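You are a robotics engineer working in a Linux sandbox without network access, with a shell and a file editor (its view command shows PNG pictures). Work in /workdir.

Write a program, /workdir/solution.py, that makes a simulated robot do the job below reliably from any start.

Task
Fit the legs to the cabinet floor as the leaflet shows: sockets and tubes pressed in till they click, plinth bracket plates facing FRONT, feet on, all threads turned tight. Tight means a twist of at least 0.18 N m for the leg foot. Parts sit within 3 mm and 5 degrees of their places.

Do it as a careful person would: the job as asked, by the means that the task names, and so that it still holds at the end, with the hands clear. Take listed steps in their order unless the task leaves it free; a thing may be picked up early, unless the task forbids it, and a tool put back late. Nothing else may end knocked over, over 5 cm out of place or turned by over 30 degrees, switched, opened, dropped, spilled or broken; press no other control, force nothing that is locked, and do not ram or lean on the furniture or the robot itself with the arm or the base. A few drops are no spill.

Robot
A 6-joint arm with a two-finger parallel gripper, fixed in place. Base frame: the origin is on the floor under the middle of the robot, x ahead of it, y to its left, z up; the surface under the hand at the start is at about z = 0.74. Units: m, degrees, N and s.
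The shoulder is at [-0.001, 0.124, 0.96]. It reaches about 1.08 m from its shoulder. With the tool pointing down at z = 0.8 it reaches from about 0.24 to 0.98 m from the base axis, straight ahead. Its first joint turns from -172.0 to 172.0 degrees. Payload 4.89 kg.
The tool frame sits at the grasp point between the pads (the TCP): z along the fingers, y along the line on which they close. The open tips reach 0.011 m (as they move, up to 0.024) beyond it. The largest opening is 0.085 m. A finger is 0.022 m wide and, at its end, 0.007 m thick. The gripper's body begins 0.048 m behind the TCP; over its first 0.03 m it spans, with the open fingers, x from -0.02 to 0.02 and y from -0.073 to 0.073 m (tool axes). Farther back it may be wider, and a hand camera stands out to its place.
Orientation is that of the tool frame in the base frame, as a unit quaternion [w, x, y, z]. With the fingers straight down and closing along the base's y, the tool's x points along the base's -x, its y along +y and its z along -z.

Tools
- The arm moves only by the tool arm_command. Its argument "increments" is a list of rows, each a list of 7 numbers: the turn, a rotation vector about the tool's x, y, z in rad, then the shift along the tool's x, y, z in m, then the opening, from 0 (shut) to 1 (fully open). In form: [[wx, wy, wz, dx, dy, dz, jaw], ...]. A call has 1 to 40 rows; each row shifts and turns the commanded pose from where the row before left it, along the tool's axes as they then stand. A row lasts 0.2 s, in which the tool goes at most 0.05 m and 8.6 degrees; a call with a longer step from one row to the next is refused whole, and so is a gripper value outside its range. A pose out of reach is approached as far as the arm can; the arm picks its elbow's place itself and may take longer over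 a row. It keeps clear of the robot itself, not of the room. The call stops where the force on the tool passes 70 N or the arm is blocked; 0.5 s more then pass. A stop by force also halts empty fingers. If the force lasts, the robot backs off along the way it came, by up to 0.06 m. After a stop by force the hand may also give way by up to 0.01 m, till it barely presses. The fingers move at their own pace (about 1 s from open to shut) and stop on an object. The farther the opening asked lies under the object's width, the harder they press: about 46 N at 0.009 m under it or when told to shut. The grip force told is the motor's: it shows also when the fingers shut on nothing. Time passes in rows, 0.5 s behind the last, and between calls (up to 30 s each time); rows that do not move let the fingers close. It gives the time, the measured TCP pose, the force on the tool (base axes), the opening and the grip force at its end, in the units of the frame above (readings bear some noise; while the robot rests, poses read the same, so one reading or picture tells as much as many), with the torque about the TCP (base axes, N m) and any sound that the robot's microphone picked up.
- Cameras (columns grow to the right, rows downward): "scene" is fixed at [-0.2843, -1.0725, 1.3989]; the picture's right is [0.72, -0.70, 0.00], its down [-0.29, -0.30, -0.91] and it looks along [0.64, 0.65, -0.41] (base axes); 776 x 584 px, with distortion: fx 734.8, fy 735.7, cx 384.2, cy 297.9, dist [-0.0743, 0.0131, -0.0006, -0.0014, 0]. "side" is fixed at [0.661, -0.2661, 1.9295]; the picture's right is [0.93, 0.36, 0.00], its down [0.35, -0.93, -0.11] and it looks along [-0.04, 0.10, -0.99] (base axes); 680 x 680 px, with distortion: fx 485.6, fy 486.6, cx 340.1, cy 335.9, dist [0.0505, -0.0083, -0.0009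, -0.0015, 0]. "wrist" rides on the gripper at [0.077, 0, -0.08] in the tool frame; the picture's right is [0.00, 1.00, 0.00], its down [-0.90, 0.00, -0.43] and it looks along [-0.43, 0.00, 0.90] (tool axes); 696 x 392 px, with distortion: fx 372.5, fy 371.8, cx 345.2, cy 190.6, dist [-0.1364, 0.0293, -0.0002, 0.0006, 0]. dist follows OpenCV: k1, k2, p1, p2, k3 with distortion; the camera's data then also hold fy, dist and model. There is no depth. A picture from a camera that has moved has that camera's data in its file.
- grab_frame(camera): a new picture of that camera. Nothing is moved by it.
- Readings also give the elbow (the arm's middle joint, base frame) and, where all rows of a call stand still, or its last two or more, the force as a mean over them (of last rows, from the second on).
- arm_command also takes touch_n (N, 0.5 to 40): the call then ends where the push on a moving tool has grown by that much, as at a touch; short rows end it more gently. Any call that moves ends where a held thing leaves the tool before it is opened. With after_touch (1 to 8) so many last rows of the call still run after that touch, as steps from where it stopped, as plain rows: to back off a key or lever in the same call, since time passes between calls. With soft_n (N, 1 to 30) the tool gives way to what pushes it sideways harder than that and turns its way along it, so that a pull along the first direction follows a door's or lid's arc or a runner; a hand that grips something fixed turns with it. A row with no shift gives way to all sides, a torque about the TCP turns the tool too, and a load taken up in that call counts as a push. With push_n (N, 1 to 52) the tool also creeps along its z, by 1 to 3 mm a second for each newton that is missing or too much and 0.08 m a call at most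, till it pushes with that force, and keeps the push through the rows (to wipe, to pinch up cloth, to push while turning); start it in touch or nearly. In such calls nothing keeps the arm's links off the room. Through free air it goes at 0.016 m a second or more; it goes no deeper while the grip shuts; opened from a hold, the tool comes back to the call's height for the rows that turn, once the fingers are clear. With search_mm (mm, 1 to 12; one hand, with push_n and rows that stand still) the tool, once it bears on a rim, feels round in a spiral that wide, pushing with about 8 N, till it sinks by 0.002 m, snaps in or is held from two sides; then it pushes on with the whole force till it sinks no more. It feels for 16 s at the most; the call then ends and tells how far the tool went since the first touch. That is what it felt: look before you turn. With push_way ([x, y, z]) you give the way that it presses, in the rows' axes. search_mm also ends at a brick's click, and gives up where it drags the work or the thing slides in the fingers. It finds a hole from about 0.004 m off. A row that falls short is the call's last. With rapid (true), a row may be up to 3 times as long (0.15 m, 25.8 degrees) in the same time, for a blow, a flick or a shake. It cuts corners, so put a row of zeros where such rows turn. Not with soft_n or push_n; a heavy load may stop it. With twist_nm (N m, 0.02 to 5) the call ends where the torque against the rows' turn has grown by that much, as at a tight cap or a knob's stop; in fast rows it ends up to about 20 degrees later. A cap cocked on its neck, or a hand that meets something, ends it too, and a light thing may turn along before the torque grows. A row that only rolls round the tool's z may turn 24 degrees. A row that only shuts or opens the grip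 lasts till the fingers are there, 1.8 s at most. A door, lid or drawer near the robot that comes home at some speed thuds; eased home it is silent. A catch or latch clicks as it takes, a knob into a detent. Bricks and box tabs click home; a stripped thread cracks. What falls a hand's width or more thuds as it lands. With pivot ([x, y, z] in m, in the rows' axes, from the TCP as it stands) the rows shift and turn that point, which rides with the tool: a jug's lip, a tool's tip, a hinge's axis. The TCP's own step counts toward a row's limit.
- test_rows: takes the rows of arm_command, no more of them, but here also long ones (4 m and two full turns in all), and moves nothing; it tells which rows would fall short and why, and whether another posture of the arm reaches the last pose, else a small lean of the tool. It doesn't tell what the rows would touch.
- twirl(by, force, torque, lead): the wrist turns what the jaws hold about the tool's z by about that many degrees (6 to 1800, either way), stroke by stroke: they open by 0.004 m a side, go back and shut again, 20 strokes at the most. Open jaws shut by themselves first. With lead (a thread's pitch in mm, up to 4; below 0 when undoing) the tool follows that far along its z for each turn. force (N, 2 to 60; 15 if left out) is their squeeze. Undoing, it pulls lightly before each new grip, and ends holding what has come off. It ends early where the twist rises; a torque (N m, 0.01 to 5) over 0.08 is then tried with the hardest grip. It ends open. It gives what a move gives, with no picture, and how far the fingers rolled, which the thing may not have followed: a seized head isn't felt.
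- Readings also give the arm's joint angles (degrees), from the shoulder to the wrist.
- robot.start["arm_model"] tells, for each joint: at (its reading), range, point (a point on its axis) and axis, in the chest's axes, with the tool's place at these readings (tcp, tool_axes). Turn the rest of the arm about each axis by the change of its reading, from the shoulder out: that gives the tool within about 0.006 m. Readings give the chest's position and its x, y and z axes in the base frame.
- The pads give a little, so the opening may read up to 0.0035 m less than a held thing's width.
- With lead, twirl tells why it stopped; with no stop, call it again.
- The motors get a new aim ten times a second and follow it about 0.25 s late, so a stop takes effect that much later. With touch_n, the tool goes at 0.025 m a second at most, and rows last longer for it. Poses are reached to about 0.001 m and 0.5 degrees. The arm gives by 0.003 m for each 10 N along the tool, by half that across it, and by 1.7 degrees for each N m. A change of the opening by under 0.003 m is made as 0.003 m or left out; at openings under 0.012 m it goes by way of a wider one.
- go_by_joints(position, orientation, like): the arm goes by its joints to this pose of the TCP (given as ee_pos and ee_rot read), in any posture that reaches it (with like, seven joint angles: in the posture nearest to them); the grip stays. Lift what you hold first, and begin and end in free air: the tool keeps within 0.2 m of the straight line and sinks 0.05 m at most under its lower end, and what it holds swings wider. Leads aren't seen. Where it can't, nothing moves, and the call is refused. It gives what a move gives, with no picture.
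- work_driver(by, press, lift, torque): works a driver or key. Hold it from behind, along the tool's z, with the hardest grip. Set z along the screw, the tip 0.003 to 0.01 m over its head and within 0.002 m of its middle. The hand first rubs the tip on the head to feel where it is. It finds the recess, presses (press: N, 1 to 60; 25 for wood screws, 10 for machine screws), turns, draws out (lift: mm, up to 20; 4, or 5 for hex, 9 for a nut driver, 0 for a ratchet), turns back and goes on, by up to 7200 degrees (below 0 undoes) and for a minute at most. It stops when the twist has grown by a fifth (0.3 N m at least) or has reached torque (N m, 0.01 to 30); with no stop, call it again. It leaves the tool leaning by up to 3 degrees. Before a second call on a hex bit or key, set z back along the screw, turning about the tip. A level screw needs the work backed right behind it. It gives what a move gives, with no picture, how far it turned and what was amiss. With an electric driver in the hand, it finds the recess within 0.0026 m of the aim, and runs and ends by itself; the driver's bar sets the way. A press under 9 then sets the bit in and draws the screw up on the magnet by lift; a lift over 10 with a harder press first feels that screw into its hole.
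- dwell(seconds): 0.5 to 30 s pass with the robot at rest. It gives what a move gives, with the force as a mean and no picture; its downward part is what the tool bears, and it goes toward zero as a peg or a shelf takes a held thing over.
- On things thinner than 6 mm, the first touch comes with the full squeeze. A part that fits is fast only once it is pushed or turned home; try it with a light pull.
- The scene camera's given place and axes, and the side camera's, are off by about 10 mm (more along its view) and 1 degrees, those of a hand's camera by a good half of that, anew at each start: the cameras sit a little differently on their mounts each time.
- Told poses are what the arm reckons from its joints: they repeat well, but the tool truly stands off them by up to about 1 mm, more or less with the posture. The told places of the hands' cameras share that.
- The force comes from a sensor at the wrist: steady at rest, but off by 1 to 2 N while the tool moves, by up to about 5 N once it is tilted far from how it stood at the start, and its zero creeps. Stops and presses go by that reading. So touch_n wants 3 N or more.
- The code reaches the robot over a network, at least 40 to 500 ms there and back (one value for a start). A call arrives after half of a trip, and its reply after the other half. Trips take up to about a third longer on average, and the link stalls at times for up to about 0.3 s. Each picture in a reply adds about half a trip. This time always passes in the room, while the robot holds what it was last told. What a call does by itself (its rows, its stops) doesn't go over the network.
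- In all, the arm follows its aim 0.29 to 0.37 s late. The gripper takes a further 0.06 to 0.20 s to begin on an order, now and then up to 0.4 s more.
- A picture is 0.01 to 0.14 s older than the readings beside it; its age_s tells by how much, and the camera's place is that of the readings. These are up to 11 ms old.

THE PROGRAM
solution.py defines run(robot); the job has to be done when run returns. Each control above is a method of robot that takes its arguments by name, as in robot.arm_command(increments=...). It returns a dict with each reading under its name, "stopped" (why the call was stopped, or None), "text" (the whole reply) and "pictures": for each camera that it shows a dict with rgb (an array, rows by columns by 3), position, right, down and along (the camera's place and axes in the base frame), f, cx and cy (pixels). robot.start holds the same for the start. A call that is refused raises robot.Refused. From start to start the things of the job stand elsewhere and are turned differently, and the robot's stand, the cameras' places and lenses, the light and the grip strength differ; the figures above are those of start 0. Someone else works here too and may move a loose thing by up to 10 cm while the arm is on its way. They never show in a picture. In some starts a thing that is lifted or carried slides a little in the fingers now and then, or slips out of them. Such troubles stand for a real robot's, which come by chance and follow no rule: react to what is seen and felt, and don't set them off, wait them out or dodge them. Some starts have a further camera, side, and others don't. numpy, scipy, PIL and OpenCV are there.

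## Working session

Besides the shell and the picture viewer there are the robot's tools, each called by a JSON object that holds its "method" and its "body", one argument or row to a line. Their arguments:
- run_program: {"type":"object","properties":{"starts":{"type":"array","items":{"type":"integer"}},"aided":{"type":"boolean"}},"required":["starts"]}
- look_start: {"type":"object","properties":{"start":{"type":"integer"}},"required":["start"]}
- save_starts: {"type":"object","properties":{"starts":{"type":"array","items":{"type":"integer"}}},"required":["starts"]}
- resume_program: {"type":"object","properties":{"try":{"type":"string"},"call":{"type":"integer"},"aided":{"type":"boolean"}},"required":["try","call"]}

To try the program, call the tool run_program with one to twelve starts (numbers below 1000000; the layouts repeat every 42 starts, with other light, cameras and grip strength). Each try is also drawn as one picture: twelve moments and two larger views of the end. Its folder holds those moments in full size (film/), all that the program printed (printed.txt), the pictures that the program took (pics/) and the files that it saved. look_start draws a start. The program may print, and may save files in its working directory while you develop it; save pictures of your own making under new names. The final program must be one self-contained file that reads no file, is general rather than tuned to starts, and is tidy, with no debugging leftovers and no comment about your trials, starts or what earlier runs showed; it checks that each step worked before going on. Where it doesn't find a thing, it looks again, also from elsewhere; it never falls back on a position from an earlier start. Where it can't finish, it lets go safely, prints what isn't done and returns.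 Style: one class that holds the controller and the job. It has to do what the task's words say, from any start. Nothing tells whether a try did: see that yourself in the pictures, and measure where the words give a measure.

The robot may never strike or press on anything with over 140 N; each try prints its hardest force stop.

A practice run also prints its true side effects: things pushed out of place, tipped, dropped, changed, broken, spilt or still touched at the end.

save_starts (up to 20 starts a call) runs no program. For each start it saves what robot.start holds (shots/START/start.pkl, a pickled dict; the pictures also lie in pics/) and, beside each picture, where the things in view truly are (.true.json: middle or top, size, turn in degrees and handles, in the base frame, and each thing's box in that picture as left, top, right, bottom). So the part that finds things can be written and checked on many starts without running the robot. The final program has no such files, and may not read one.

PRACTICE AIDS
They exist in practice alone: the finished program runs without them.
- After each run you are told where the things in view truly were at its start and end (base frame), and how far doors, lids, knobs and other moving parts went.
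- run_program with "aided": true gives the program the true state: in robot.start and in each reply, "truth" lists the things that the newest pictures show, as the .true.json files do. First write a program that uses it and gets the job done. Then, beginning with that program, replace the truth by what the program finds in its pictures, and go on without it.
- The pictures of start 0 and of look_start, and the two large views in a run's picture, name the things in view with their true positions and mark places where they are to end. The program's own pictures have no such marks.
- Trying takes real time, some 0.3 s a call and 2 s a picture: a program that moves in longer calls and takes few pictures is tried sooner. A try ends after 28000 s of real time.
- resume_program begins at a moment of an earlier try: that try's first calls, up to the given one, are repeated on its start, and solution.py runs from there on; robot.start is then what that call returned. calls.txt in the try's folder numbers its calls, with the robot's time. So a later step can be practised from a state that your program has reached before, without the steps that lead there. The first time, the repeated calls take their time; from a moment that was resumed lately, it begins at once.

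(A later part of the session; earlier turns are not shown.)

```bash
cd /workdir && cat dev/src/00_head.py dev/src/10_geometry.py dev/src/20_models.py
```

```text
"""Fits sockets, tubes, plinth brackets and feet to a cabinet floor.

Poses are 4 x 4 matrices in the base frame. The bench frame lies on the table under the middle
of the cabinet floor, with x pointing away from FRONT. A part's z is its axis, upward as fitted.
"""
from functools import lru_cache
from itertools import product
from types import SimpleNamespace as Record

import cv2
import numpy as np
from scipy.ndimage import binary_fill_holes, gaussian_filter1d
from scipy.optimize import least_squares
from scipy.spatial.transform import Rotation

TABLE = 0.74
FLOOR = np.array([0.280, 0.364, 0.018])
HOLES = [(0.09, 0.135), (0.09, -0.135), (-0.08, 0.135), (-0.08, -0.135)]
FRONT_LEGS = (2, 3)
TRAYS = [(-0.06, 0.32), (-0.06, -0.32)]

SHOULDER = np.array([0.06, 0.0, 0.96])
UPPER_ARM, FOREARM, SIDE_STEP, WRIST, HAND = 0.425, 0.392, 0.134, 0.100, 0.242
JOINT_LOW = np.radians([-165, -85, 8, -60, 14, -173])
JOINT_HIGH = np.radians([165, 110, 158, 265, 166, 173])
DOWN = np.diag([-1.0, 1.0, -1.0, 1.0])
FULL_OPEN = 0.085


def shift(x=0.0, y=0.0, z=0.0):
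    pose = np.eye(4)
    pose[:3, 3] = x, y, z
    return pose


def turn(axis, degrees):
    i, j = {"x": (1, 2), "y": (2, 0), "z": (0, 1)}[axis]
    c, s = np.cos(np.radians(degrees)), np.sin(np.radians(degrees))
    pose = np.eye(4)
    pose[i, i], pose[i, j], pose[j, i], pose[j, j] = c, -s, s, c
    return pose


def motion(vector):
    """The pose given by a shift and a rotation vector."""
    pose = shift(*vector[:3])
    pose[:3, :3] = cv2.Rodrigues(np.array(vector[3:6], float))[0]
    return pose


def nudged(pose, vector):
    """The pose shifted, and turned about its own origin, along the base's axes."""
    moved = pose.copy()
    moved[:3, :3] = motion(vector)[:3, :3] @ pose[:3, :3]
    moved[:3, 3] += vector[:3]
    return moved


def swivelled(pose, degrees):
    """The pose turned about the upright through its origin."""
    return nudged(pose, [0, 0, 0, 0, 0, np.radians(degrees)])


def apply(pose, points):
    return np.asarray(points) @ pose[:3, :3].T + pose[:3, 3]


def heading(pose, axis=0):
    return np.degrees(np.arctan2(pose[1, axis], pose[0, axis]))


def lean(pose):
    return np.degrees(np.arccos(np.clip(pose[2, 2], -1, 1)))


def unit(vector):
    return vector / np.linalg.norm(vector, axis=-1, keepdims=True)


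def inward(point):
    """The level direction from the point to the arm's first axis."""
    return unit((SHOULDER - point) * [1, 1, 0])


def wrapped(degrees):
    return (degrees + 180) % 360 - 180


def ramp(value, zero, one):
    return np.clip((value - zero) / (one - zero), 0, 1)


def levelled(pose):
    """The pose of a round part, turned about its axis so that its y lies level."""
    return shift(*pose[:3, 3]) @ turn("z", heading(pose, 2)) @ turn("y", lean(pose))


inverse = np.linalg.inv
CAMERA = shift(0.077, 0, -0.08) @ turn("y", -25.46) @ turn("z", 90)


# ---------------------------------------------------------------------------------- shapes

def box(x, y, z, frame=np.eye(4)):
    """A solid between these bounds of the frame."""
    bounds = np.array([x, y, z], float)
    half = np.ptp(bounds, axis=1) / 2
    return Record(pose=frame @ shift(*bounds.mean(1)), half=half, round=False,
                  points=half * list(product((-1, 1), repeat=3)))


def circle(radius, z=0.0, count=36):
    angle = np.arange(count) * 2 * np.pi / count
    return np.c_[radius * np.cos(angle), radius * np.sin(angle), np.full(count, z)]


def cylinder(radius, bottom, top, bottom_radius=None):
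    solid = box((-radius, radius), (-radius, radius), (bottom, top))
    solid.points = np.vstack([circle(bottom_radius or radius, -solid.half[2]), circle(radius, solid.half[2])])
    solid.round = True
    return solid


def placed(solids, pose):
    return [Record(**{**vars(solid), "pose": pose @ solid.pose}) for solid in solids]


def corners(solid):
    """The points whose convex hull is the solid."""
    return apply(solid.pose, solid.points)


def skin(solids, spacing):
    """Points spread over the surfaces of the solids."""
    found = []
    for solid in solids:
        x, y, z = (np.linspace(-half, half, int(2 * half / spacing) + 2) for half in solid.half)
        points = np.array(list(product(x, y, z)))
        points = points[np.isclose(np.abs(points), solid.half).any(1)]
        if solid.round:
            points[:, :2] *= (np.abs(points[:, :2]).max(1) / (np.hypot(*points.T[:2]) + 1e-9))[:, None]
        found.append(apply(solid.pose, points))
    return np.vstack(found)


def distance(solid, points):
    """Signed distance of the points from the solid."""
    local = np.abs((points - solid.pose[:3, 3]) @ solid.pose[:3, :3])
    beyond = local - solid.half
    if solid.round:
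        beyond = np.c_[np.hypot(local[:, 0], local[:, 1]) - solid.half[0], beyond[:, 2]]
    return np.linalg.norm(np.maximum(beyond, 0), axis=1) + np.minimum(beyond.max(1), 0)


def gathered(solids):
    """The solids with their bounding boxes."""
    bounds = np.array([(corners(solid).min(0), corners(solid).max(0)) for solid in solids])
    return Record(solids=solids, low=bounds[:, 0], high=bounds[:, 1])


def balls(points, radius):
    return np.c_[points, np.full(len(points), radius)]


def clearance(things, body, pose=np.eye(4), enough=0.025):
    """How far a body made of balls stays from the gathered things."""
    points, radii = apply(pose, body[:, :3]), body[:, 3]
    reach = radii.max() + enough
    near = ((things.low < points.max(0) + reach) & (things.high > points.min(0) - reach)).all(1)
    return min([enough] + [(distance(things.solids[i], points) - radii).min() for i in np.flatnonzero(near)])


# ------------------------------------------------------------------------------ kinematics

def joints(pose, spare=0.0):
    """The joint angles for a tool pose, or None where they come nearer to their ends than spare."""
    x, y, z = pose[:3, 3] - HAND * pose[:3, 2] - SHOULDER
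    if np.hypot(x, y) < 0.22:
        return None
    pan = np.arctan2(y, x) - np.arcsin(SIDE_STEP / np.hypot(x, y))
    m = turn("z", -np.degrees(pan)) @ pose @ DOWN
    pitch = np.arctan2(m[0, 2], m[2, 2])
    out = np.sqrt(x * x + y * y - SIDE_STEP ** 2) - WRIST * np.cos(pitch)
    up = z + WRIST * np.sin(pitch)
    bend = (out ** 2 + up ** 2 - UPPER_ARM ** 2 - FOREARM ** 2) / (2 * UPPER_ARM * FOREARM)
    if abs(bend) > 1:
        return None
    elbow = np.arccos(bend)
    lift = np.arctan2(out, up) - np.arctan2(FOREARM * np.sin(elbow), UPPER_ARM + FOREARM * bend)
    q = np.array([pan, lift, elbow, lift + elbow - pitch,
                  np.arccos(np.clip(-m[1, 2], -1, 1)), -np.arctan2(m[1, 0], m[1, 1])])
    return q if (q >= JOINT_LOW + spare).all() and (q <= JOINT_HIGH - spare).all() else None


def arm_frames(q):
    """The frames of the elbow, the forearm's end and the tool."""
    pan, lift, bend, pitch, swing, roll = np.degrees(q)
    elbow = shift(*SHOULDER) @ turn("z", pan) @ turn("y", lift) @ shift(z=UPPER_ARM) @ turn("y", bend)
    wrist = elbow @ shift(z=FOREARM) @ turn("y", -pitch)
    tool = wrist @ shift(WRIST, SIDE_STEP) @ turn("x", 90 - swing) @ DOWN @ turn("z", roll) @ shift(z=HAND)
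    return elbow, wrist, tool


def difference(start, end):
    """The turn and the shift from one pose to another, in the first one's axes."""
    step = inverse(start) @ end
    return Rotation.from_matrix(step[:3, :3]).as_rotvec(), step[:3, 3]


def line(start, end, step=0.04, degrees=8):
    """Poses along the straight way from start (left out) to end."""
    spin, way = difference(start, end)
    count = int(max(np.linalg.norm(way) / step, np.degrees(np.linalg.norm(spin)) / degrees)) + 1
    return [start @ motion(np.r_[way, spin] * (i + 1) / count) for i in range(count)]


def swing(start, end):
    """Tool poses along the straight way in joint space from start (left out) to end."""
    count = int(np.abs(end - start) @ [24, 22, 14, 0, 0, 0] / 2 + np.abs(end - start)[3:].max() * 5) + 1
    poses = [arm_frames(start + (end - start) * i / count)[2] for i in range(count + 1)]
    while any(len(line(a, b, 0.046)) > 1 for a, b in zip(poses, poses[1:])):
        count += 1 + count // 8
        poses = [arm_frames(start + (end - start) * i / count)[2] for i in range(count + 1)]
    return poses[1:]


# -------------------------------------------------------------------------------- pictures

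def project(view, points, camera=None):
    camera = view.pose if camera is None else camera
    local = (np.asarray(points, float) - camera[:3, 3]) @ camera[:3, :3]
    depth = np.maximum(local[..., 2], 0.005)
    x, y = local[..., 0] / depth, local[..., 1] / depth
    k1, k2, p1, p2, k3 = view.dist
    r = np.minimum(x * x + y * y, 2.0)
    gain = 1 + r * (k1 + r * (k2 + r * k3)) + 2 * (p1 * y + p2 * x).clip(-0.05, 0.05)
    return np.stack([x * gain + p2 * r, y * gain + p1 * r], -1) * view.focal + view.centre


def sample(image, pixels, outside=0.0):
    count = pixels.size // 2
    grid = np.resize(np.clip(pixels, -9, 9999).astype(np.float32), (count // 256 + 1, 256, 2))
    values = cv2.remap(image, grid, None, cv2.INTER_LINEAR, borderValue=outside)
    return values.ravel()[:count].reshape(pixels.shape[:-1])


def hull(view, solid):
    """The solid's outline, anticlockwise in the picture's axes: points and their pixels."""
    points = corners(solid)
    pixels = project(view, points).astype(np.float32)
    order = cv2.convexHull(pixels, returnPoints=False).ravel()
    return points[order], pixels[order]


def paint(image, view, solids, value=1):
    for solid in solids:
        if apply(inverse(view.pose), solid.pose[:3, 3])[2] > 0.02:
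            cv2.fillConvexPoly(image, (hull(view, solid)[1] * 8).astype(np.int32), value, shift=3)
    return image


def cover(view, solids, margin=0):
    """The pixels that the solids cover."""
    mask = paint(np.zeros(view.rgb.shape[:2], np.uint8), view, solids)
    return cv2.dilate(mask, np.ones((2 * margin + 1,) * 2, np.uint8)) > 0


def outline(view, solids, spacing=3.0):
    """Points on the joint outline of the solids, with their outward normals in the picture."""
    hulls = [hull(view, solid) for solid in solids]
    found = []
    for index, (points, pixels) in enumerate(hulls):
        sides = np.roll(pixels, -1, 0) - pixels
        lengths = np.linalg.norm(sides, axis=1) + 1e-6
        along = np.r_[0, np.cumsum(lengths)]
        place = np.interp(np.arange(0.5, along[-1], max(spacing, along[-1] / 150)), along, np.arange(len(along)))
        side = np.minimum(place.astype(int), len(points) - 1)
        spots = points[side] + (np.roll(points, -1, 0) - points)[side] * (place - side)[:, None]
        normals = (sides[:, ::-1] * [1, -1] / lengths[:, None])[side]
        probes = project(view, spots) + 1.5 * normals
        free = np.ones(len(spots), bool)
        for _, other in hulls[:index] + hulls[index + 1:]:
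            outward = (np.roll(other, -1, 0) - other)[:, ::-1] * [1, -1]
            free &= (probes @ outward.T > (other * outward).sum(1)).any(1)
        found.append(np.c_[spots, normals][free])
    found = np.vstack(found)
    return found[:, :3], found[:, 3:]


def find_edges(view, points, normals, colour, reach):
    """The pixels at which the outline truly runs, and whether each was found."""
    steps = np.arange(-reach - 3, reach + 3.1, 0.5)
    pixels = project(view, points)
    probes = pixels[:, None] + steps[:, None] * normals[:, None]
    rise = np.hypot(*(gaussian_filter1d(sample(image, probes), 1.5, axis=1, order=1)
                      for image in (view.shade, view.tint)))
    leaves = -gaussian_filter1d(sample(view.colours[colour], probes), 3.0, axis=1, order=1)
    strength = np.sqrt(rise) * np.clip(leaves * 12, 0.15, 1) * np.exp(-0.5 * (steps / reach) ** 2)
    strength[sample(view.hidden, probes, 1.0) > 0] = 0
    rows, best = np.arange(len(points)), strength[:, 6:-6].argmax(1) + 6
    for _ in range(4):
        best += rise[rows[:, None], best[:, None] + [-1, 0, 1]].argmax(1) - 1
    before, peak, after = (rise[rows, best + k] for k in (-1, 0, 1))
    offset = steps[best] + 0.25 * np.clip((after - before) / (abs(2 * peak - before - after) + 1e-9), -1, 1)
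    return pixels + offset[:, None] * normals, strength[rows, best] > 0.018


# --------------------------------------------------------------------- parts, bench and hand

# Each part has its origin on its axis at half height.
#   shade: its range of brightness beside the bench's wood; marks: discs of other shades on its top
#   rests: how it can lie on the bench; relays: how it may be put down for a new grip
#   seat: height of its origin over the floor as fitted
#   entry, loose: how far over the seat it meets its mate, and where it is let go
#   holds: where it can be pinched, as (frame, width, turns of the hand about the frame's z, cost)
ANY_TURN = tuple(range(0, 360, 15))
PARTS = {
    "socket": Record(
        solids=[cylinder(0.0075, -0.0195, -0.0075), cylinder(0.029, -0.0075, -0.0035),
                cylinder(0.022, -0.0035, 0.0195)],
        colour="grey", shade=(0, 0.45), marks=[],
        rests=[turn("y", tilt) for tilt in (0, 29, 107, 180)], relays=[turn("y", 29), turn("y", 107)],
        top=0.0195, seat=0.0075, entry=0.012, loose=0.005,
        holds=[(shift(z=0.012), 0.044, ANY_TURN, 0), (shift(z=-0.0055), 0.058, ANY_TURN, 1)]),
    "tube": Record(
        solids=[cylinder(0.017, -0.0475, 0.0475)],
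        colour="grey", shade=(0.42, 1.0), marks=[(cylinder(0.0133, 0.0475, 0.0475), (0, 0.5))],
        rests=[turn("y", tilt) for tilt in (0, 90, 180)], relays=[turn("y", 0), turn("y", 90)],
        top=0.0475, seat=0.0525, entry=0.022, loose=0.001,
        holds=[(shift(z=z), 0.034, ANY_TURN, 8 * abs(z - 0.022)) for z in (0.034, 0.022, 0.01, -0.004, -0.02, -0.034)]),
    "bracket": Record(
        solids=[cylinder(0.022, -0.009, 0.009), box((-0.030, -0.020), (-0.0055, 0.0055), (-0.008, 0.008)),
                box((-0.033, -0.030), (-0.024, 0.024), (-0.0085, 0.0085))],
        colour="orange", shade=(0, 2), marks=[],
        rests=[turn("y", 0), turn("y", -90), turn("x", 90)], relays=[turn("y", 0)],
        top=0.009, seat=0.036, entry=0.073, loose=0.011,
        holds=[(shift(z=0.003), 0.044, (0, 180), 0), (shift(z=0.003), 0.044, (12, 168, 192, 348), 0.2),
               (shift(z=0.003), 0.044, (24, 156, 204, 336), 0.6), (shift(-0.0055, 0, 0.003), 0.055, (90, 270), 0.3)]),
    "foot": Record(
        solids=[cylinder(0.0105, -0.024, -0.002), cylinder(0.019, -0.002, 0.006),
                cylinder(0.0265, 0.006, 0.0122, 0.019), cylinder(0.027, 0.0122, 0.0226)],
        colour="grey", shade=(0.12, 0.55),
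        marks=[(cylinder(0.022, 0.024, 0.024), (0.5, 1.1)), (cylinder(0.012, 0.024, 0.024), (0.2, 0.65))],
        rests=[turn("y", tilt) for tilt in (0, 66, 36, 180)], relays=[turn("y", tilt) for tilt in (0, 66, 80)],
        top=0.024, seat=0.1025, entry=0.0215, loose=0.0145,
        holds=[(shift(z=0.018), 0.054, ANY_TURN, 0), (shift(z=-0.016), 0.021, ANY_TURN, 2),
               (shift(-0.004) @ turn("x", 90), 0.048, (0, 180), 1)]),
}
FLOOR_TOP = Record(solids=[box((-FLOOR[0] / 2, FLOOR[0] / 2), (-FLOOR[1] / 2, FLOOR[1] / 2), (0, 0))], 
                   colour="white", marks=[], top=0)
STAND_OFF, LIFT, HOVER, RELEASE = 0.075, 0.03, 0.025, 0.01
TIP_SPREAD = {"socket": 0.030, "tube": 0.020, "foot": 0.036}
PITCH, TIGHT, BRACKET_LEAD = 0.005, 0.27, 1.5
LYING_SLACK = (0.01, 0.01, 0.001, 8, 8, 15)
FLAT_SLACK = (0.005, 0.005, 0.0002, 0.05, 0.05, 10)
IN_TRAY = {"socket": 0.0075, "foot": 0.002}
TRAY_TOP = 0.026
BOARD = box((-FLOOR[0] / 2, FLOOR[0] / 2), (-FLOOR[1] / 2, FLOOR[1] / 2), (0, FLOOR[2]))
FIXTURES = [BOARD, box((-0.157, 0.157), (-0.04, 0.04), (0, 0.012)), box((-0.04, 0.04), (-0.199, 0.199), (0, 0.012)),
            *(box((x - 0.085, x + 0.085), (y - 0.085, y + 0.085), (0, TRAY_TOP)) for x, y in TRAYS)]
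TRAY_HOLES = [(x + dx, y + dy) for x, y in TRAYS for dx, dy in product((-0.045, 0.045), repeat=2)]
TOP = box((-0.435, 0.465), (-0.65, 0.65), (-0.1, 0))
WALLS = [box((0.465, 0.8), (-2, 2), (-1, 2)), box((-2, 2), (0.68, 1), (-1, 2))]
SHEET = box((0, 0.297), (-0.21, 0.21), (-0.003, 0), turn("y", -63))
LEAFLET = [SHEET, box((0, 0.195), (-0.21, 0.21), (0, 0.004)),
           box((0.05, 0.2), (-0.19, 0.19), (-0.08, 0), turn("y", -63))]


def tip_reach(opening):
    """How far the fingertips stand beyond the TCP."""
    return np.sqrt(0.05715 ** 2 - (opening / 2 - 0.0049) ** 2) - 0.0325


def fingers(opening):
    half, tip = opening / 2, tip_reach(opening)
    return [box((-width, width), side * (half + np.array(y)), z) for side in (-1, 1) for width, y, z in (
        (0.011, (0, 0.007), (tip - 0.038, tip)),
        (0.008, (0.007, 0.0135), (tip - 0.044, tip - 0.008)),
        (0.018, (0, 0.032), (tip - 0.075, tip - 0.043)))]


@lru_cache(maxsize=None)
def finger_balls(opening):
    palm = box((-0.02, 0.02), (-0.035, 0.035), (-0.06, -0.045))
    return balls(skin(fingers(opening) + [palm], 0.006), 0)


HAND_BALLS = balls(skin([
    cylinder(0.039, -0.16, -0.085), box((-0.02, 0.02), (-0.066, 0.066), (-0.105, -0.062)),
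    box((0.03, 0.102), (-0.025, 0.025), (-0.14, -0.085)), box((-0.057, -0.03), (-0.017, 0.017), (-0.132, -0.085))
], 0.014), 0.005)


def arm_balls(q):
    elbow, wrist, tool = arm_frames(q)
    return balls(np.vstack([apply(frame, np.linspace(start, end, 8)) for frame, start, end in (
        (elbow, (0, 0, 0), (0, 0, FOREARM)), (wrist, (0, -0.03, 0), (0, SIDE_STEP, 0)),
        (wrist, (-0.03, SIDE_STEP, 0), (WRIST, SIDE_STEP, 0)), (tool, (0, 0, -HAND - 0.03), (0, 0, -0.18)))]), 0.06)


@lru_cache(maxsize=None)
def grips(kind):
    """The ways to pinch a part: tool poses in its frame, their widths and how awkward they are."""
    found = []
    for frame, width, yaws, cost in PARTS[kind].holds:
        for tilt, (depth, more) in product(range(-170, 181, 10), ((0.012, 0), (0.008, 0.3), (0.004, 1.5))):
            pose = DOWN @ turn("y", tilt) @ shift(z=depth - tip_reach(width))
            found += [(frame @ turn("z", yaw) @ pose, width, cost + more) for yaw in yaws]
    return [np.array(column) for column in zip(*found)]


def facing(model, pose, view):
    """The marks on the part's top, if the view shows that side."""
    return model.marks if unit(apply(inverse(pose), view.pose[:3, 3]) - [0, 0, model.top])[2] > 0.2 else []


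def resting_height(kind, pose):
    """How far the part's origin lies over its lowest point."""
    return pose[2, 3] - min(corners(solid)[:, 2].min() for solid in placed(PARTS[kind].solids, pose))


def solids_of(parts):
    return [solid for part in parts for solid in placed(PARTS[part.kind].solids, part.pose)]


def gap(one, other):
    return np.linalg.norm(one[:3, 3] - other[:3, 3])


def twist(one, other):
    return np.degrees(np.linalg.norm(difference(one, other)[0]))
```

```bash
cd /workdir && cat dev/src/30_move.py dev/src/40_see.py
```

```text
class LegFitter:
    """The controller and the job. A step that goes wrong raises RuntimeError and is tried anew."""

    def __init__(self, robot):
        self.robot, self.state = robot, robot.start
        self.jaw, self.heard = FULL_OPEN, ""
        self.cast, self.mount = np.ones(3, np.float32), np.eye(4)
        self.bench = self.floor = None
        self.leaflet, self.loose, self.fitted = [], [], []
        self.held, self.offered, self.unsure = None, set(), False

    # ------------------------------------------------------------------------------ moving

    @property
    def tool(self):
        w, x, y, z = self.state["ee_rot"]
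        return motion([*self.state["ee_pos"], *Rotation.from_quat([x, y, z, w]).as_rotvec()])

    def command(self, rows, **options):
        """Runs the rows and tells whether they ran to their end."""
        rows = [[*map(float, row), float(self.jaw / FULL_OPEN)] for row in rows]
        self.state = self.robot.arm_command(increments=rows, **options)
        self.heard += str(self.state.get("heard", ""))
        if self.held and self.state["opening"] < self.held.width - 0.007:
            raise RuntimeError(f"the {self.held.kind} slipped out of the grip")
        if any(word in (self.state["stopped"] or "") for word in ("limit", "blocked")):
            raise RuntimeError("the hand ran into something")
        return not self.state["stopped"]

    def follow(self, poses, **options):
        """Takes the tool through the poses and tells whether it got through."""
        way = [self.tool]
        for pose in poses:
            way += line(way[-1], pose, 0.049, 8.5)
        rows = [np.concatenate(difference(start, end)) for start, end in zip(way, way[1:])]
        return all(self.command(rows[first:first + 40], **options) for first in range(0, len(rows), 40))

    def move(self, pose, step=0.02, within=0.003):
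        """Goes straight to the pose through free air, and corrects what is left over."""
        for _ in range(3):
            if gap(self.tool, pose) < within and twist(self.tool, pose) < 500 * within:
                return
            self.follow(line(self.tool, pose, step) + [pose])
        if gap(self.tool, pose) > 0.005 or twist(self.tool, pose) > 3:
            raise RuntimeError("the arm did not reach its aim")

    def feel(self, pose, force=5):
        """Goes slowly toward the pose and tells whether the hand met something."""
        return not self.follow(line(self.tool, pose, 0.004), touch_n=force)

    def set_jaw(self, opening):
        if abs(min(opening, FULL_OPEN) - self.jaw) > 0.001:
            self.jaw = min(opening, FULL_OPEN)
            self.command(np.zeros((1, 6)))

    def obstacles(self, but=None):
        parts = [part for part in self.loose + self.fitted if part is not but]
        return placed(FIXTURES + WALLS, self.bench) + self.leaflet + solids_of(parts)

    def surroundings(self):
        return gathered(self.obstacles() + placed([TOP], self.bench))

    @staticmethod
    def room(things, tips, poses, spare=0.0):
        """The least clearance of arm, hand and tips over the poses; -1 if one is out of reach."""
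        angles = [joints(pose, spare) for pose in poses]
        if any(q is None for q in angles) or np.abs(np.diff(angles, axis=0)).max(initial=0) > 2:
            return -1.0
        least = 1.0
        for pose, q in zip(poses, angles):
            least = min(least, clearance(things, tips, pose))
            if least < -0.004:
                break
            least = min(least, clearance(things, HAND_BALLS, pose), clearance(things, arm_balls(q)))
        return least

    def route(self, goal):
        """A clear way to the goal, up, across and down, or None."""
        things, tips = self.surroundings(), finger_balls(round(self.state["opening"], 3))
        if self.held:
            tips = np.vstack([tips, balls(skin(solids_of([self.held]), 0.008), 0)])

        def climb(pose, level):
            rise = max(0, level - apply(pose, tips[:, :3])[:, 2].min())
            needed = min(self.room(things, tips, [pose]), 0.008) - 0.002
            for pull in np.arange(0, 0.2, 0.02):
                way = line(pose, shift(*pull * inward(pose[:3, 3])[:2], rise) @ pose, 0.025)
                if joints(way[-1], 0.04) is not None and self.room(things, tips, way) > max(needed, -0.004):
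                    return way
            return None

        direct = line(self.tool, goal, 0.01, 5)
        if len(direct) < 6 and self.room(things, tips, direct) > 0.003:
            return direct
        for level in TABLE + np.array([0.12, 0.16, 0.2, 0.25, 0.31, 0.38]):
            up, down = climb(self.tool, level), climb(goal, level)
            if up and down:
                across = swing(joints(up[-1]), joints(down[-1]))
                if self.room(things, tips, across) > 0.015:
                    return up + across + down[-2::-1] + [goal]
        return None

    def travel(self, goal):
        for _ in range(2):
            way = self.route(goal)
            if way is None:
                raise RuntimeError("there is no clear way for the arm")
            if self.follow(way + [goal]):
                return self.move(goal)
        raise RuntimeError("the arm was stopped on its way")

    # ------------------------------------------------------------------------------ seeing

    def prepare(self, picture, mount):
        """The picture with its camera, and with maps of how much each pixel looks like a part."""
        told = shift(*picture["position"])
        told[:3, :3] = np.transpose([picture["right"], picture["down"], picture["along"]])
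        rgb = cv2.GaussianBlur(picture["rgb"].astype(np.float32), (0, 0), 0.7) / self.cast
        warmth = np.log((rgb[..., 0] + 12) / (rgb[..., 2] + 12))
        wood = (warmth > 0.2) & (warmth < 0.6)
        red, green, blue = cv2.split(rgb / np.median(rgb[..., 1][wood] if wood.mean() > 0.02 else 0.75 * rgb))
        neutral = ramp(warmth - 0.25 * ramp(green, 0.6, 0.1), 0.22, 0.10)
        orange = ramp(warmth, 0.6, 0.85) * ramp(red, 0.3, 0.45)
        return Record(
            told=told, pose=told @ mount, rgb=rgb, shade=green, tint=2 * (red - blue),
            focal=np.array([picture["f"], picture.get("fy", picture["f"])]), dist=picture.get("dist", np.zeros(5)),
            centre=np.array([picture["cx"], picture["cy"]]), hidden=np.zeros(green.shape, np.float32),
            colours={"neutral": neutral, "grey": neutral * ramp(green, 1.2, 1.0),
                     "white": ramp(warmth, 0.4, 0.2) * ramp(blue / np.percentile(blue, 97), 0.55, 0.75),
                     "orange": np.maximum(orange, binary_fill_holes(orange > 0.6)),
                     "red": ramp(red / (green + 0.02), 1.3, 1.8) * ramp(green / (blue + 0.02), 1.5, 1.3)})

    def photo(self):
        view = self.prepare(self.robot.grab_frame(camera="wrist")["pictures"]["wrist"], self.mount)
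        hand = placed(fingers(self.state["opening"]), view.told @ inverse(CAMERA))
        view.hidden = cover(view, hand, 4).astype(np.float32)
        return view

    @staticmethod
    def spot_floor(view):
        """The bench frame from the white board with its red arrow, or None."""
        cell = 0.005
        x, y = np.mgrid[-0.5:1.3:cell, -1.2:1.2:cell]
        pixels = project(view, np.dstack([x, y, np.full(x.shape, TABLE + FLOOR[2])]))
        white, red = sample(view.colours["white"], pixels, 0.5), sample(view.colours["red"], pixels)
        patch = np.mgrid[-54:55, -54:55, :1].transpose(1, 2, 3, 0)[:, :, 0] * cell
        best, bench = 0.7, None
        for yaw in range(0, 360, 3):
            u, v, _ = apply(turn("z", -yaw), patch).transpose(2, 0, 1)
            beyond = np.maximum(abs(u) - FLOOR[0] / 2, abs(v) - FLOOR[1] / 2)
            rim, around = (beyond > -0.06) & (beyond < -0.005), (beyond > 0.005) & (beyond < 0.04)
            arrow = np.hypot(u + 0.12, v) < 0.02
            score = (cv2.filter2D(white, -1, rim / rim.sum() - around / around.sum())
                     + np.minimum(cv2.filter2D(red, -1, arrow / arrow.sum()), 0.25))
            if score.max() > best:
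                best, bench = score.max(), shift(x.flat[score.argmax()], y.flat[score.argmax()], TABLE) @ turn("z", yaw)
        return bench

    @staticmethod
    def spot_hole(view, near, reach):
        """The middle of the round dark hole in the floor within reach of a point, or None."""
        cell, size = 0.0004, reach + 0.012
        patch = near + np.mgrid[-size:size:cell, -size:size:cell, :1].transpose(1, 2, 3, 0)[:, :, 0]
        shade = sample(view.shade, project(view, patch))
        around = cv2.morphologyEx(cv2.blur(shade, (7, 7)), cv2.MORPH_CLOSE, np.ones((57, 57), np.uint8))
        _, labels, blobs, _ = cv2.connectedComponentsWithStats((shade < 0.78 * around).astype(np.uint8))
        for label, (_, _, width, height, area) in enumerate(blobs):
            if 0.0145 < width * cell < 0.0185 and abs(width - height) <= 3 and 0.73 < area / (width * height) < 0.85:
                return patch[labels == label].mean(0)
        return None

    def calibrate(self, views):
        """Finds the floor's place and how the hand camera sits on its mount from the four holes."""
        holes = np.c_[HOLES, np.full(4, FLOOR[2])]
        for reach in (0.03, 0.006):
            seen = [(view, hole, self.spot_hole(view, apply(self.bench, hole), reach))
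                    for view in views for hole in holes]
            seen = [(view, hole, project(view, spot)) for view, hole, spot in seen if spot is not None]
            if len(seen) < 10:
                return False

            def errors(x):
                bench = self.bench @ motion([*x[6:8], 0, 0, 0, x[8]])
                return np.concatenate([project(view, apply(bench, hole), view.told @ motion(x[:6])) - pixel
                                       for view, hole, pixel in seen] + [x[:6] * 20])

            result = least_squares(errors, np.zeros(9), loss="soft_l1", f_scale=0.5, x_scale=0.001)
            self.mount = motion(result.x[:6])
            self.bench = self.bench @ motion([*result.x[6:8], 0, 0, 0, result.x[8]])
            for view in views:
                view.pose = view.told @ self.mount
        return np.median(np.abs(result.fun)) < 0.7

    @staticmethod
    def coloured(views, points, colour, least=2):
        """How far each point has the colour, over the views (so many at least) that show it."""
        pixels = [project(view, points) for view in views]
        seen = np.array([sample(view.hidden, at, 1.0) == 0 for view, at in zip(views, pixels)])
        value = np.array([sample(view.colours[colour], at) for view, at in zip(views, pixels)])
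        return (value * seen).sum(0) / np.maximum(seen.sum(0), least)

    def spot_leaflet(self, views):
        """The solids of the leaflet on its stand, found by the lower part of its border, or None."""
        def border(inset):
            sides = [(up, side * (0.21 - inset), 0) for up in np.arange(0.01, 0.09, 0.015) for side in (-1, 1)]
            return apply(turn("y", -63), sides + [(inset, y, 0) for y in np.linspace(-0.2, 0.2, 12)])

        places = np.mgrid[0.14:0.32:0.005, -0.25:0.25:0.005, :1].reshape(3, -1).T
        best, found = 0.5, None
        for yaw in range(-24, 25, 2):
            inside, outside = (
                self.coloured(views, apply(self.bench, places[:, None] + apply(turn("z", yaw), border(inset))),
                              "neutral", 1).mean(1) for inset in (0.007, -0.007))
            score = inside - outside
            if score.max() > best:
                best, found = score.max(), self.bench @ shift(*places[score.argmax()]) @ turn("z", yaw)
        return None if found is None else placed(LEAFLET, found)

    @staticmethod
    def in_sight(view, points, solids):
        """Which points the view shows, hidden neither by the hand nor by solids just before them."""
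        probes = np.vstack([points + step * unit(view.pose[:3, 3] - points) for step in (0.004, 0.012, 0.022, 0.035)])
        free = np.min([distance(solid, probes) for solid in solids], axis=0) > 0
        return free.reshape(4, -1).all(0) & (sample(view.hidden, project(view, points), 1.0) == 0)

    def fit(self, model, pose, views, slack, reach=0.006, axes=np.eye(4)):
        """Moves the model onto its outline in the views.

        slack: how far it may shift (m) along and turn (degrees) about the axes. Gives the pose
        and the share of the outline that was found in its place.
        """
        basis = np.kron(np.eye(2), axes[:3, :3]) * np.r_[slack[:3], np.radians(slack[3:])]
        views = [view for view in views if cover(view, placed(model.solids, pose)).any()]
        screens = placed(FIXTURES, self.bench) + solids_of(
            [part for part in self.fitted if PARTS[part.kind] is not model and gap(part.pose, pose) < 0.13])
        x, share = np.zeros(6), 0.0
        for scale in (1, 0.7, 0.4, 0.2, 0):
            now = nudged(pose, basis @ x)
            steps = [np.eye(4)] + [nudged(pose, basis @ (x + 0.01 * axis)) @ inverse(now) for axis in np.eye(6)]
            rows, total = np.zeros((0, 7)), 0
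            for view in views:
                shapes = [model.solids] + [[disc] for disc, _ in facing(model, now, view) if scale < 0.5]
                points, normals = map(np.vstack, zip(*(outline(view, placed(shape, now)) for shape in shapes)))
                pixels = max(2.5, scale * reach * view.focal[0] / np.linalg.norm(now[:3, 3] - view.pose[:3, 3]))
                edges, found = find_edges(view, points, normals, model.colour, pixels)
                shown = self.in_sight(view, points, screens)
                errors = [((project(view, apply(step, points)) - edges) * normals).sum(1) for step in steps]
                rows, total = np.vstack([rows, np.transpose(errors)[found & shown]]), total + shown.sum()
            if len(rows) < 12:
                return pose, 0.0
            slopes, change = (rows[:, 1:] - rows[:, :1]) * 100, np.zeros(6)
            for width in (16, 8, 4, 2, 1):
                weighted = slopes.T * 0.25 / (1 + ((rows[:, 0] + slopes @ change) / max(width * scale, 0.7)) ** 2)
                change = -np.linalg.solve(weighted @ slopes + np.eye(6), weighted @ rows[:, 0] + x)
            x += change
            share = (np.abs(rows[:, 0] + slopes @ change) < 1.5).sum() / total
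        return nudged(pose, basis @ x), share

    def locate(self, part, views):
        """The part's pose, flat on its support if the views allow that, and the outline's share."""
        model = PARTS[part.kind]
        pose, share = self.fit(model, part.pose, views, LYING_SLACK)
        rest = max(model.rests, key=lambda rest: rest[2, :3] @ pose[2, :3])
        righting = np.cross(pose[:3, :3] @ rest[2, :3], [0, 0, 1])
        levels = TABLE + np.r_[resting_height(part.kind, rest) + np.array([0, FLOOR[2], TRAY_TOP]),
                               IN_TRAY.get(part.kind, 1) + TRAY_TOP] - pose[2, 3]
        rise = levels[np.abs(levels).argmin()]
        if np.linalg.norm(righting) < 0.2 and abs(rise) < 0.005:
            flat = self.fit(model, nudged(pose, [0, 0, rise, *righting]), views, FLAT_SLACK, 0.004)
            if flat[1] > share - 0.2:
                return flat
        return pose, share

    @staticmethod
    def likeness(part, view):
        """The pixels that the part would cover, and how well each of them suits it (0 to 1)."""
        model = PARTS[part.kind]
        label = paint(np.zeros(view.shade.shape, np.uint8), view, placed(model.solids, part.pose))
        for index, (disc, _) in enumerate(facing(model, part.pose, view)):
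            paint(label, view, placed([disc], part.pose), index + 2)
        where = np.flatnonzero((label > 0) & (view.hidden == 0))
        low, high = np.array([model.shade] + [shade for _, shade in model.marks])[label.flat[where] - 1].T
        error = np.maximum(low - view.shade.flat[where], view.shade.flat[where] - high)
        return where, view.colours[model.colour].flat[where] * (1 - 0.6 * ramp(error, 0, 0.15))

    def guesses(self, views):
        """Parts at rough poses in which they could lie on the bench, going by the colours in the views."""
        low, high = corners(TOP)[[0, -1]]
        grid = np.mgrid[low[0]:high[0]:0.005, low[1]:high[1]:0.005, :1]
        cells, shape = grid.reshape(3, -1).T, grid.shape[1:3]
        for solid in FIXTURES:
            cells[distance(solid, cells + [0, 0, 0.001]) < 0, 2] = 2 * solid.half[2]
        cells = apply(self.bench, cells)
        found = [Record(kind=kind, pose=self.bench @ shift(x, y, TRAY_TOP + z))
                 for x, y in TRAY_HOLES for kind, z in IN_TRAY.items()]
        for kind, model in PARTS.items():
            inner = np.vstack([apply(s.pose, 0.88 * s.points[::6 if s.round else 1]) for s in model.solids])
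            near = cv2.blur(self.coloured(views, cells + [0, 0, 0.015], model.colour).reshape(shape), (3, 3))
            near = cells[cv2.dilate(near, np.ones((9, 9), np.uint8)).ravel() > 0.7]
            for rest in model.rests:
                spots = near + [0, 0, resting_height(kind, rest)]
                spots = spots[self.coloured(views, spots[:, None] + circle(0.014, 0, 8), model.colour).mean(1) > 0.5]
                yaws = np.array(ANY_TURN if lean(rest) % 180 or kind == "bracket" else [0])
                scores = np.array([self.coloured(views, spots[:, None] + apply(turn("z", yaw) @ rest, inner),
                                                 model.colour).mean(1) for yaw in yaws])
                while scores.max(initial=0) > 0.62:
                    yaw, spot = np.unravel_index(scores.argmax(), scores.shape)
                    found.append(Record(kind=kind, pose=shift(*spots[spot]) @ turn("z", yaws[yaw]) @ rest))
                    alike = np.abs(wrapped(yaws - yaws[yaw])) < 50
                    scores[np.ix_(alike, np.linalg.norm(spots - spots[spot], axis=1) < 0.02)] = 0
        return found

    def bench_only(self, view):
        """The view with the leaflet and all that lies beyond the bench top left out."""
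        tiles = np.mgrid[-1:1:14j, -1:1:20j, 1:2].reshape(3, -1).T * TOP.half
        grid = project(view, apply(self.bench @ TOP.pose, tiles)).reshape(14, 20, 2).clip(-9999, 9999)
        top = np.zeros(view.hidden.shape, np.uint8)
        for i, j in product(range(13), range(19)):
            cv2.fillConvexPoly(top, grid[[i, i + 1, i + 1, i], [j, j, j + 1, j + 1]].astype(np.int32), 1)
        beyond = (cv2.erode(top, np.ones((7, 7), np.uint8)) == 0) | cover(view, self.leaflet, 5)
        return Record(**{**vars(view), "hidden": np.maximum(view.hidden, beyond)})

    def find_parts(self, views):
        """The loose parts that best explain the views, taken one by one."""
        views = [self.bench_only(view) for view in views]
        explained = [cover(view, solids_of(self.fitted), 2) for view in views]
        guesses = self.guesses(views)
        for guess in guesses:
            guess.pixels, guess.share = [self.likeness(guess, view) for view in views], None

        def gain(guess):
            """The newly explained area, in square millimetres a view, less for a poor outline."""
            total, shown = 0.0, []
            for view, done, (where, suits) in zip(views, explained, guess.pixels):
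                area = (1000 * apply(inverse(view.pose), guess.pose[:3, 3])[2] / view.focal[0]) ** 2
                worth = (suits - 0.6) / 0.4
                total += area * np.where(done.flat[where], np.minimum(worth, 0) / 4, worth).sum()
                shown.append(area * len(where))
            return total / max(1.5, sum(shown) / max(*shown, 1.0)) * (1 if guess.share is None else guess.share ** 2)

        found = []
        while guesses:
            gains = [gain(guess) for guess in guesses]
            guesses = [guesses[i] for i in np.argsort(gains)[::-1] if gains[i] > -200]
            rough = [guess for guess in guesses if gap(guess.pose, guesses[0].pose) < 0.035][:10]
            rough = [guess for guess in rough if guess.share is None]
            for guess in rough:
                guess.pose, guess.share = self.fit(PARTS[guess.kind], guess.pose, views, LYING_SLACK)
                guess.pixels = [self.likeness(guess, view) for view in views]
            if guesses and not rough:
                best = guesses.pop(0)
                if gain(best) > 300 and best.share > 0.5:
                    found.append(Record(kind=best.kind, pose=best.pose, views=views, misses=0, leg=None, gain=gain(best), share=best.share))
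                    explained = [done | cover(view, solids_of([best]), 2) for view, done in zip(views, explained)]
                    guesses = [guess for guess in guesses if gap(guess.pose, best.pose) > 0.028]
        for part in found:
            part.pose = self.locate(part, views)[0]
            if part.kind == "tube" and 45 < lean(part.pose) < 135 and self.ring_lead(part.pose, views) < 0:
                part.pose = part.pose @ turn("y", 180)
        return found

    @staticmethod
    def ring_lead(pose, views):
        """How much plainer the two rings show at the tube's top than at its other end."""
        lead, rim = 0.0, circle(0.017, 0, 72)
        for view in views:
            eye = apply(inverse(pose), view.pose[:3, 3])
            facing = rim[rim[:, :2] @ eye[:2] > 0.012 * np.hypot(*eye[:2])]
            bands = np.outer([1, -1], np.arange(0.031, 0.0455, 0.0004))[..., None, None] * [0, 0, 1] + facing
            pixels = project(view, apply(pose, bands))
            if sample(view.hidden, pixels, 1.0).max() == 0:
                shade = np.log(sample(view.shade, pixels).mean(2) + 0.05)
                level = np.minimum(np.maximum.accumulate(shade, 1), np.maximum.accumulate(shade[:, ::-1], 1)[:, ::-1])
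                lead += (level - shade).mean(1) @ [1, -1]
        return lead

    def shows(self, view, part):
        """How well the view agrees with the part lying where it is thought to, or None if hidden."""
        where, suits = self.likeness(part, view)
        nearer = [other for other in self.loose + self.fitted
                  if gap(other.pose, view.pose) < gap(part.pose, view.pose) - 0.001]
        suits = suits[~cover(view, solids_of(nearer) + self.leaflet).flat[where]]
        return suits.mean() if len(suits) * (gap(view.pose, part.pose) / view.focal[0]) ** 2 > 0.0006 else None
```

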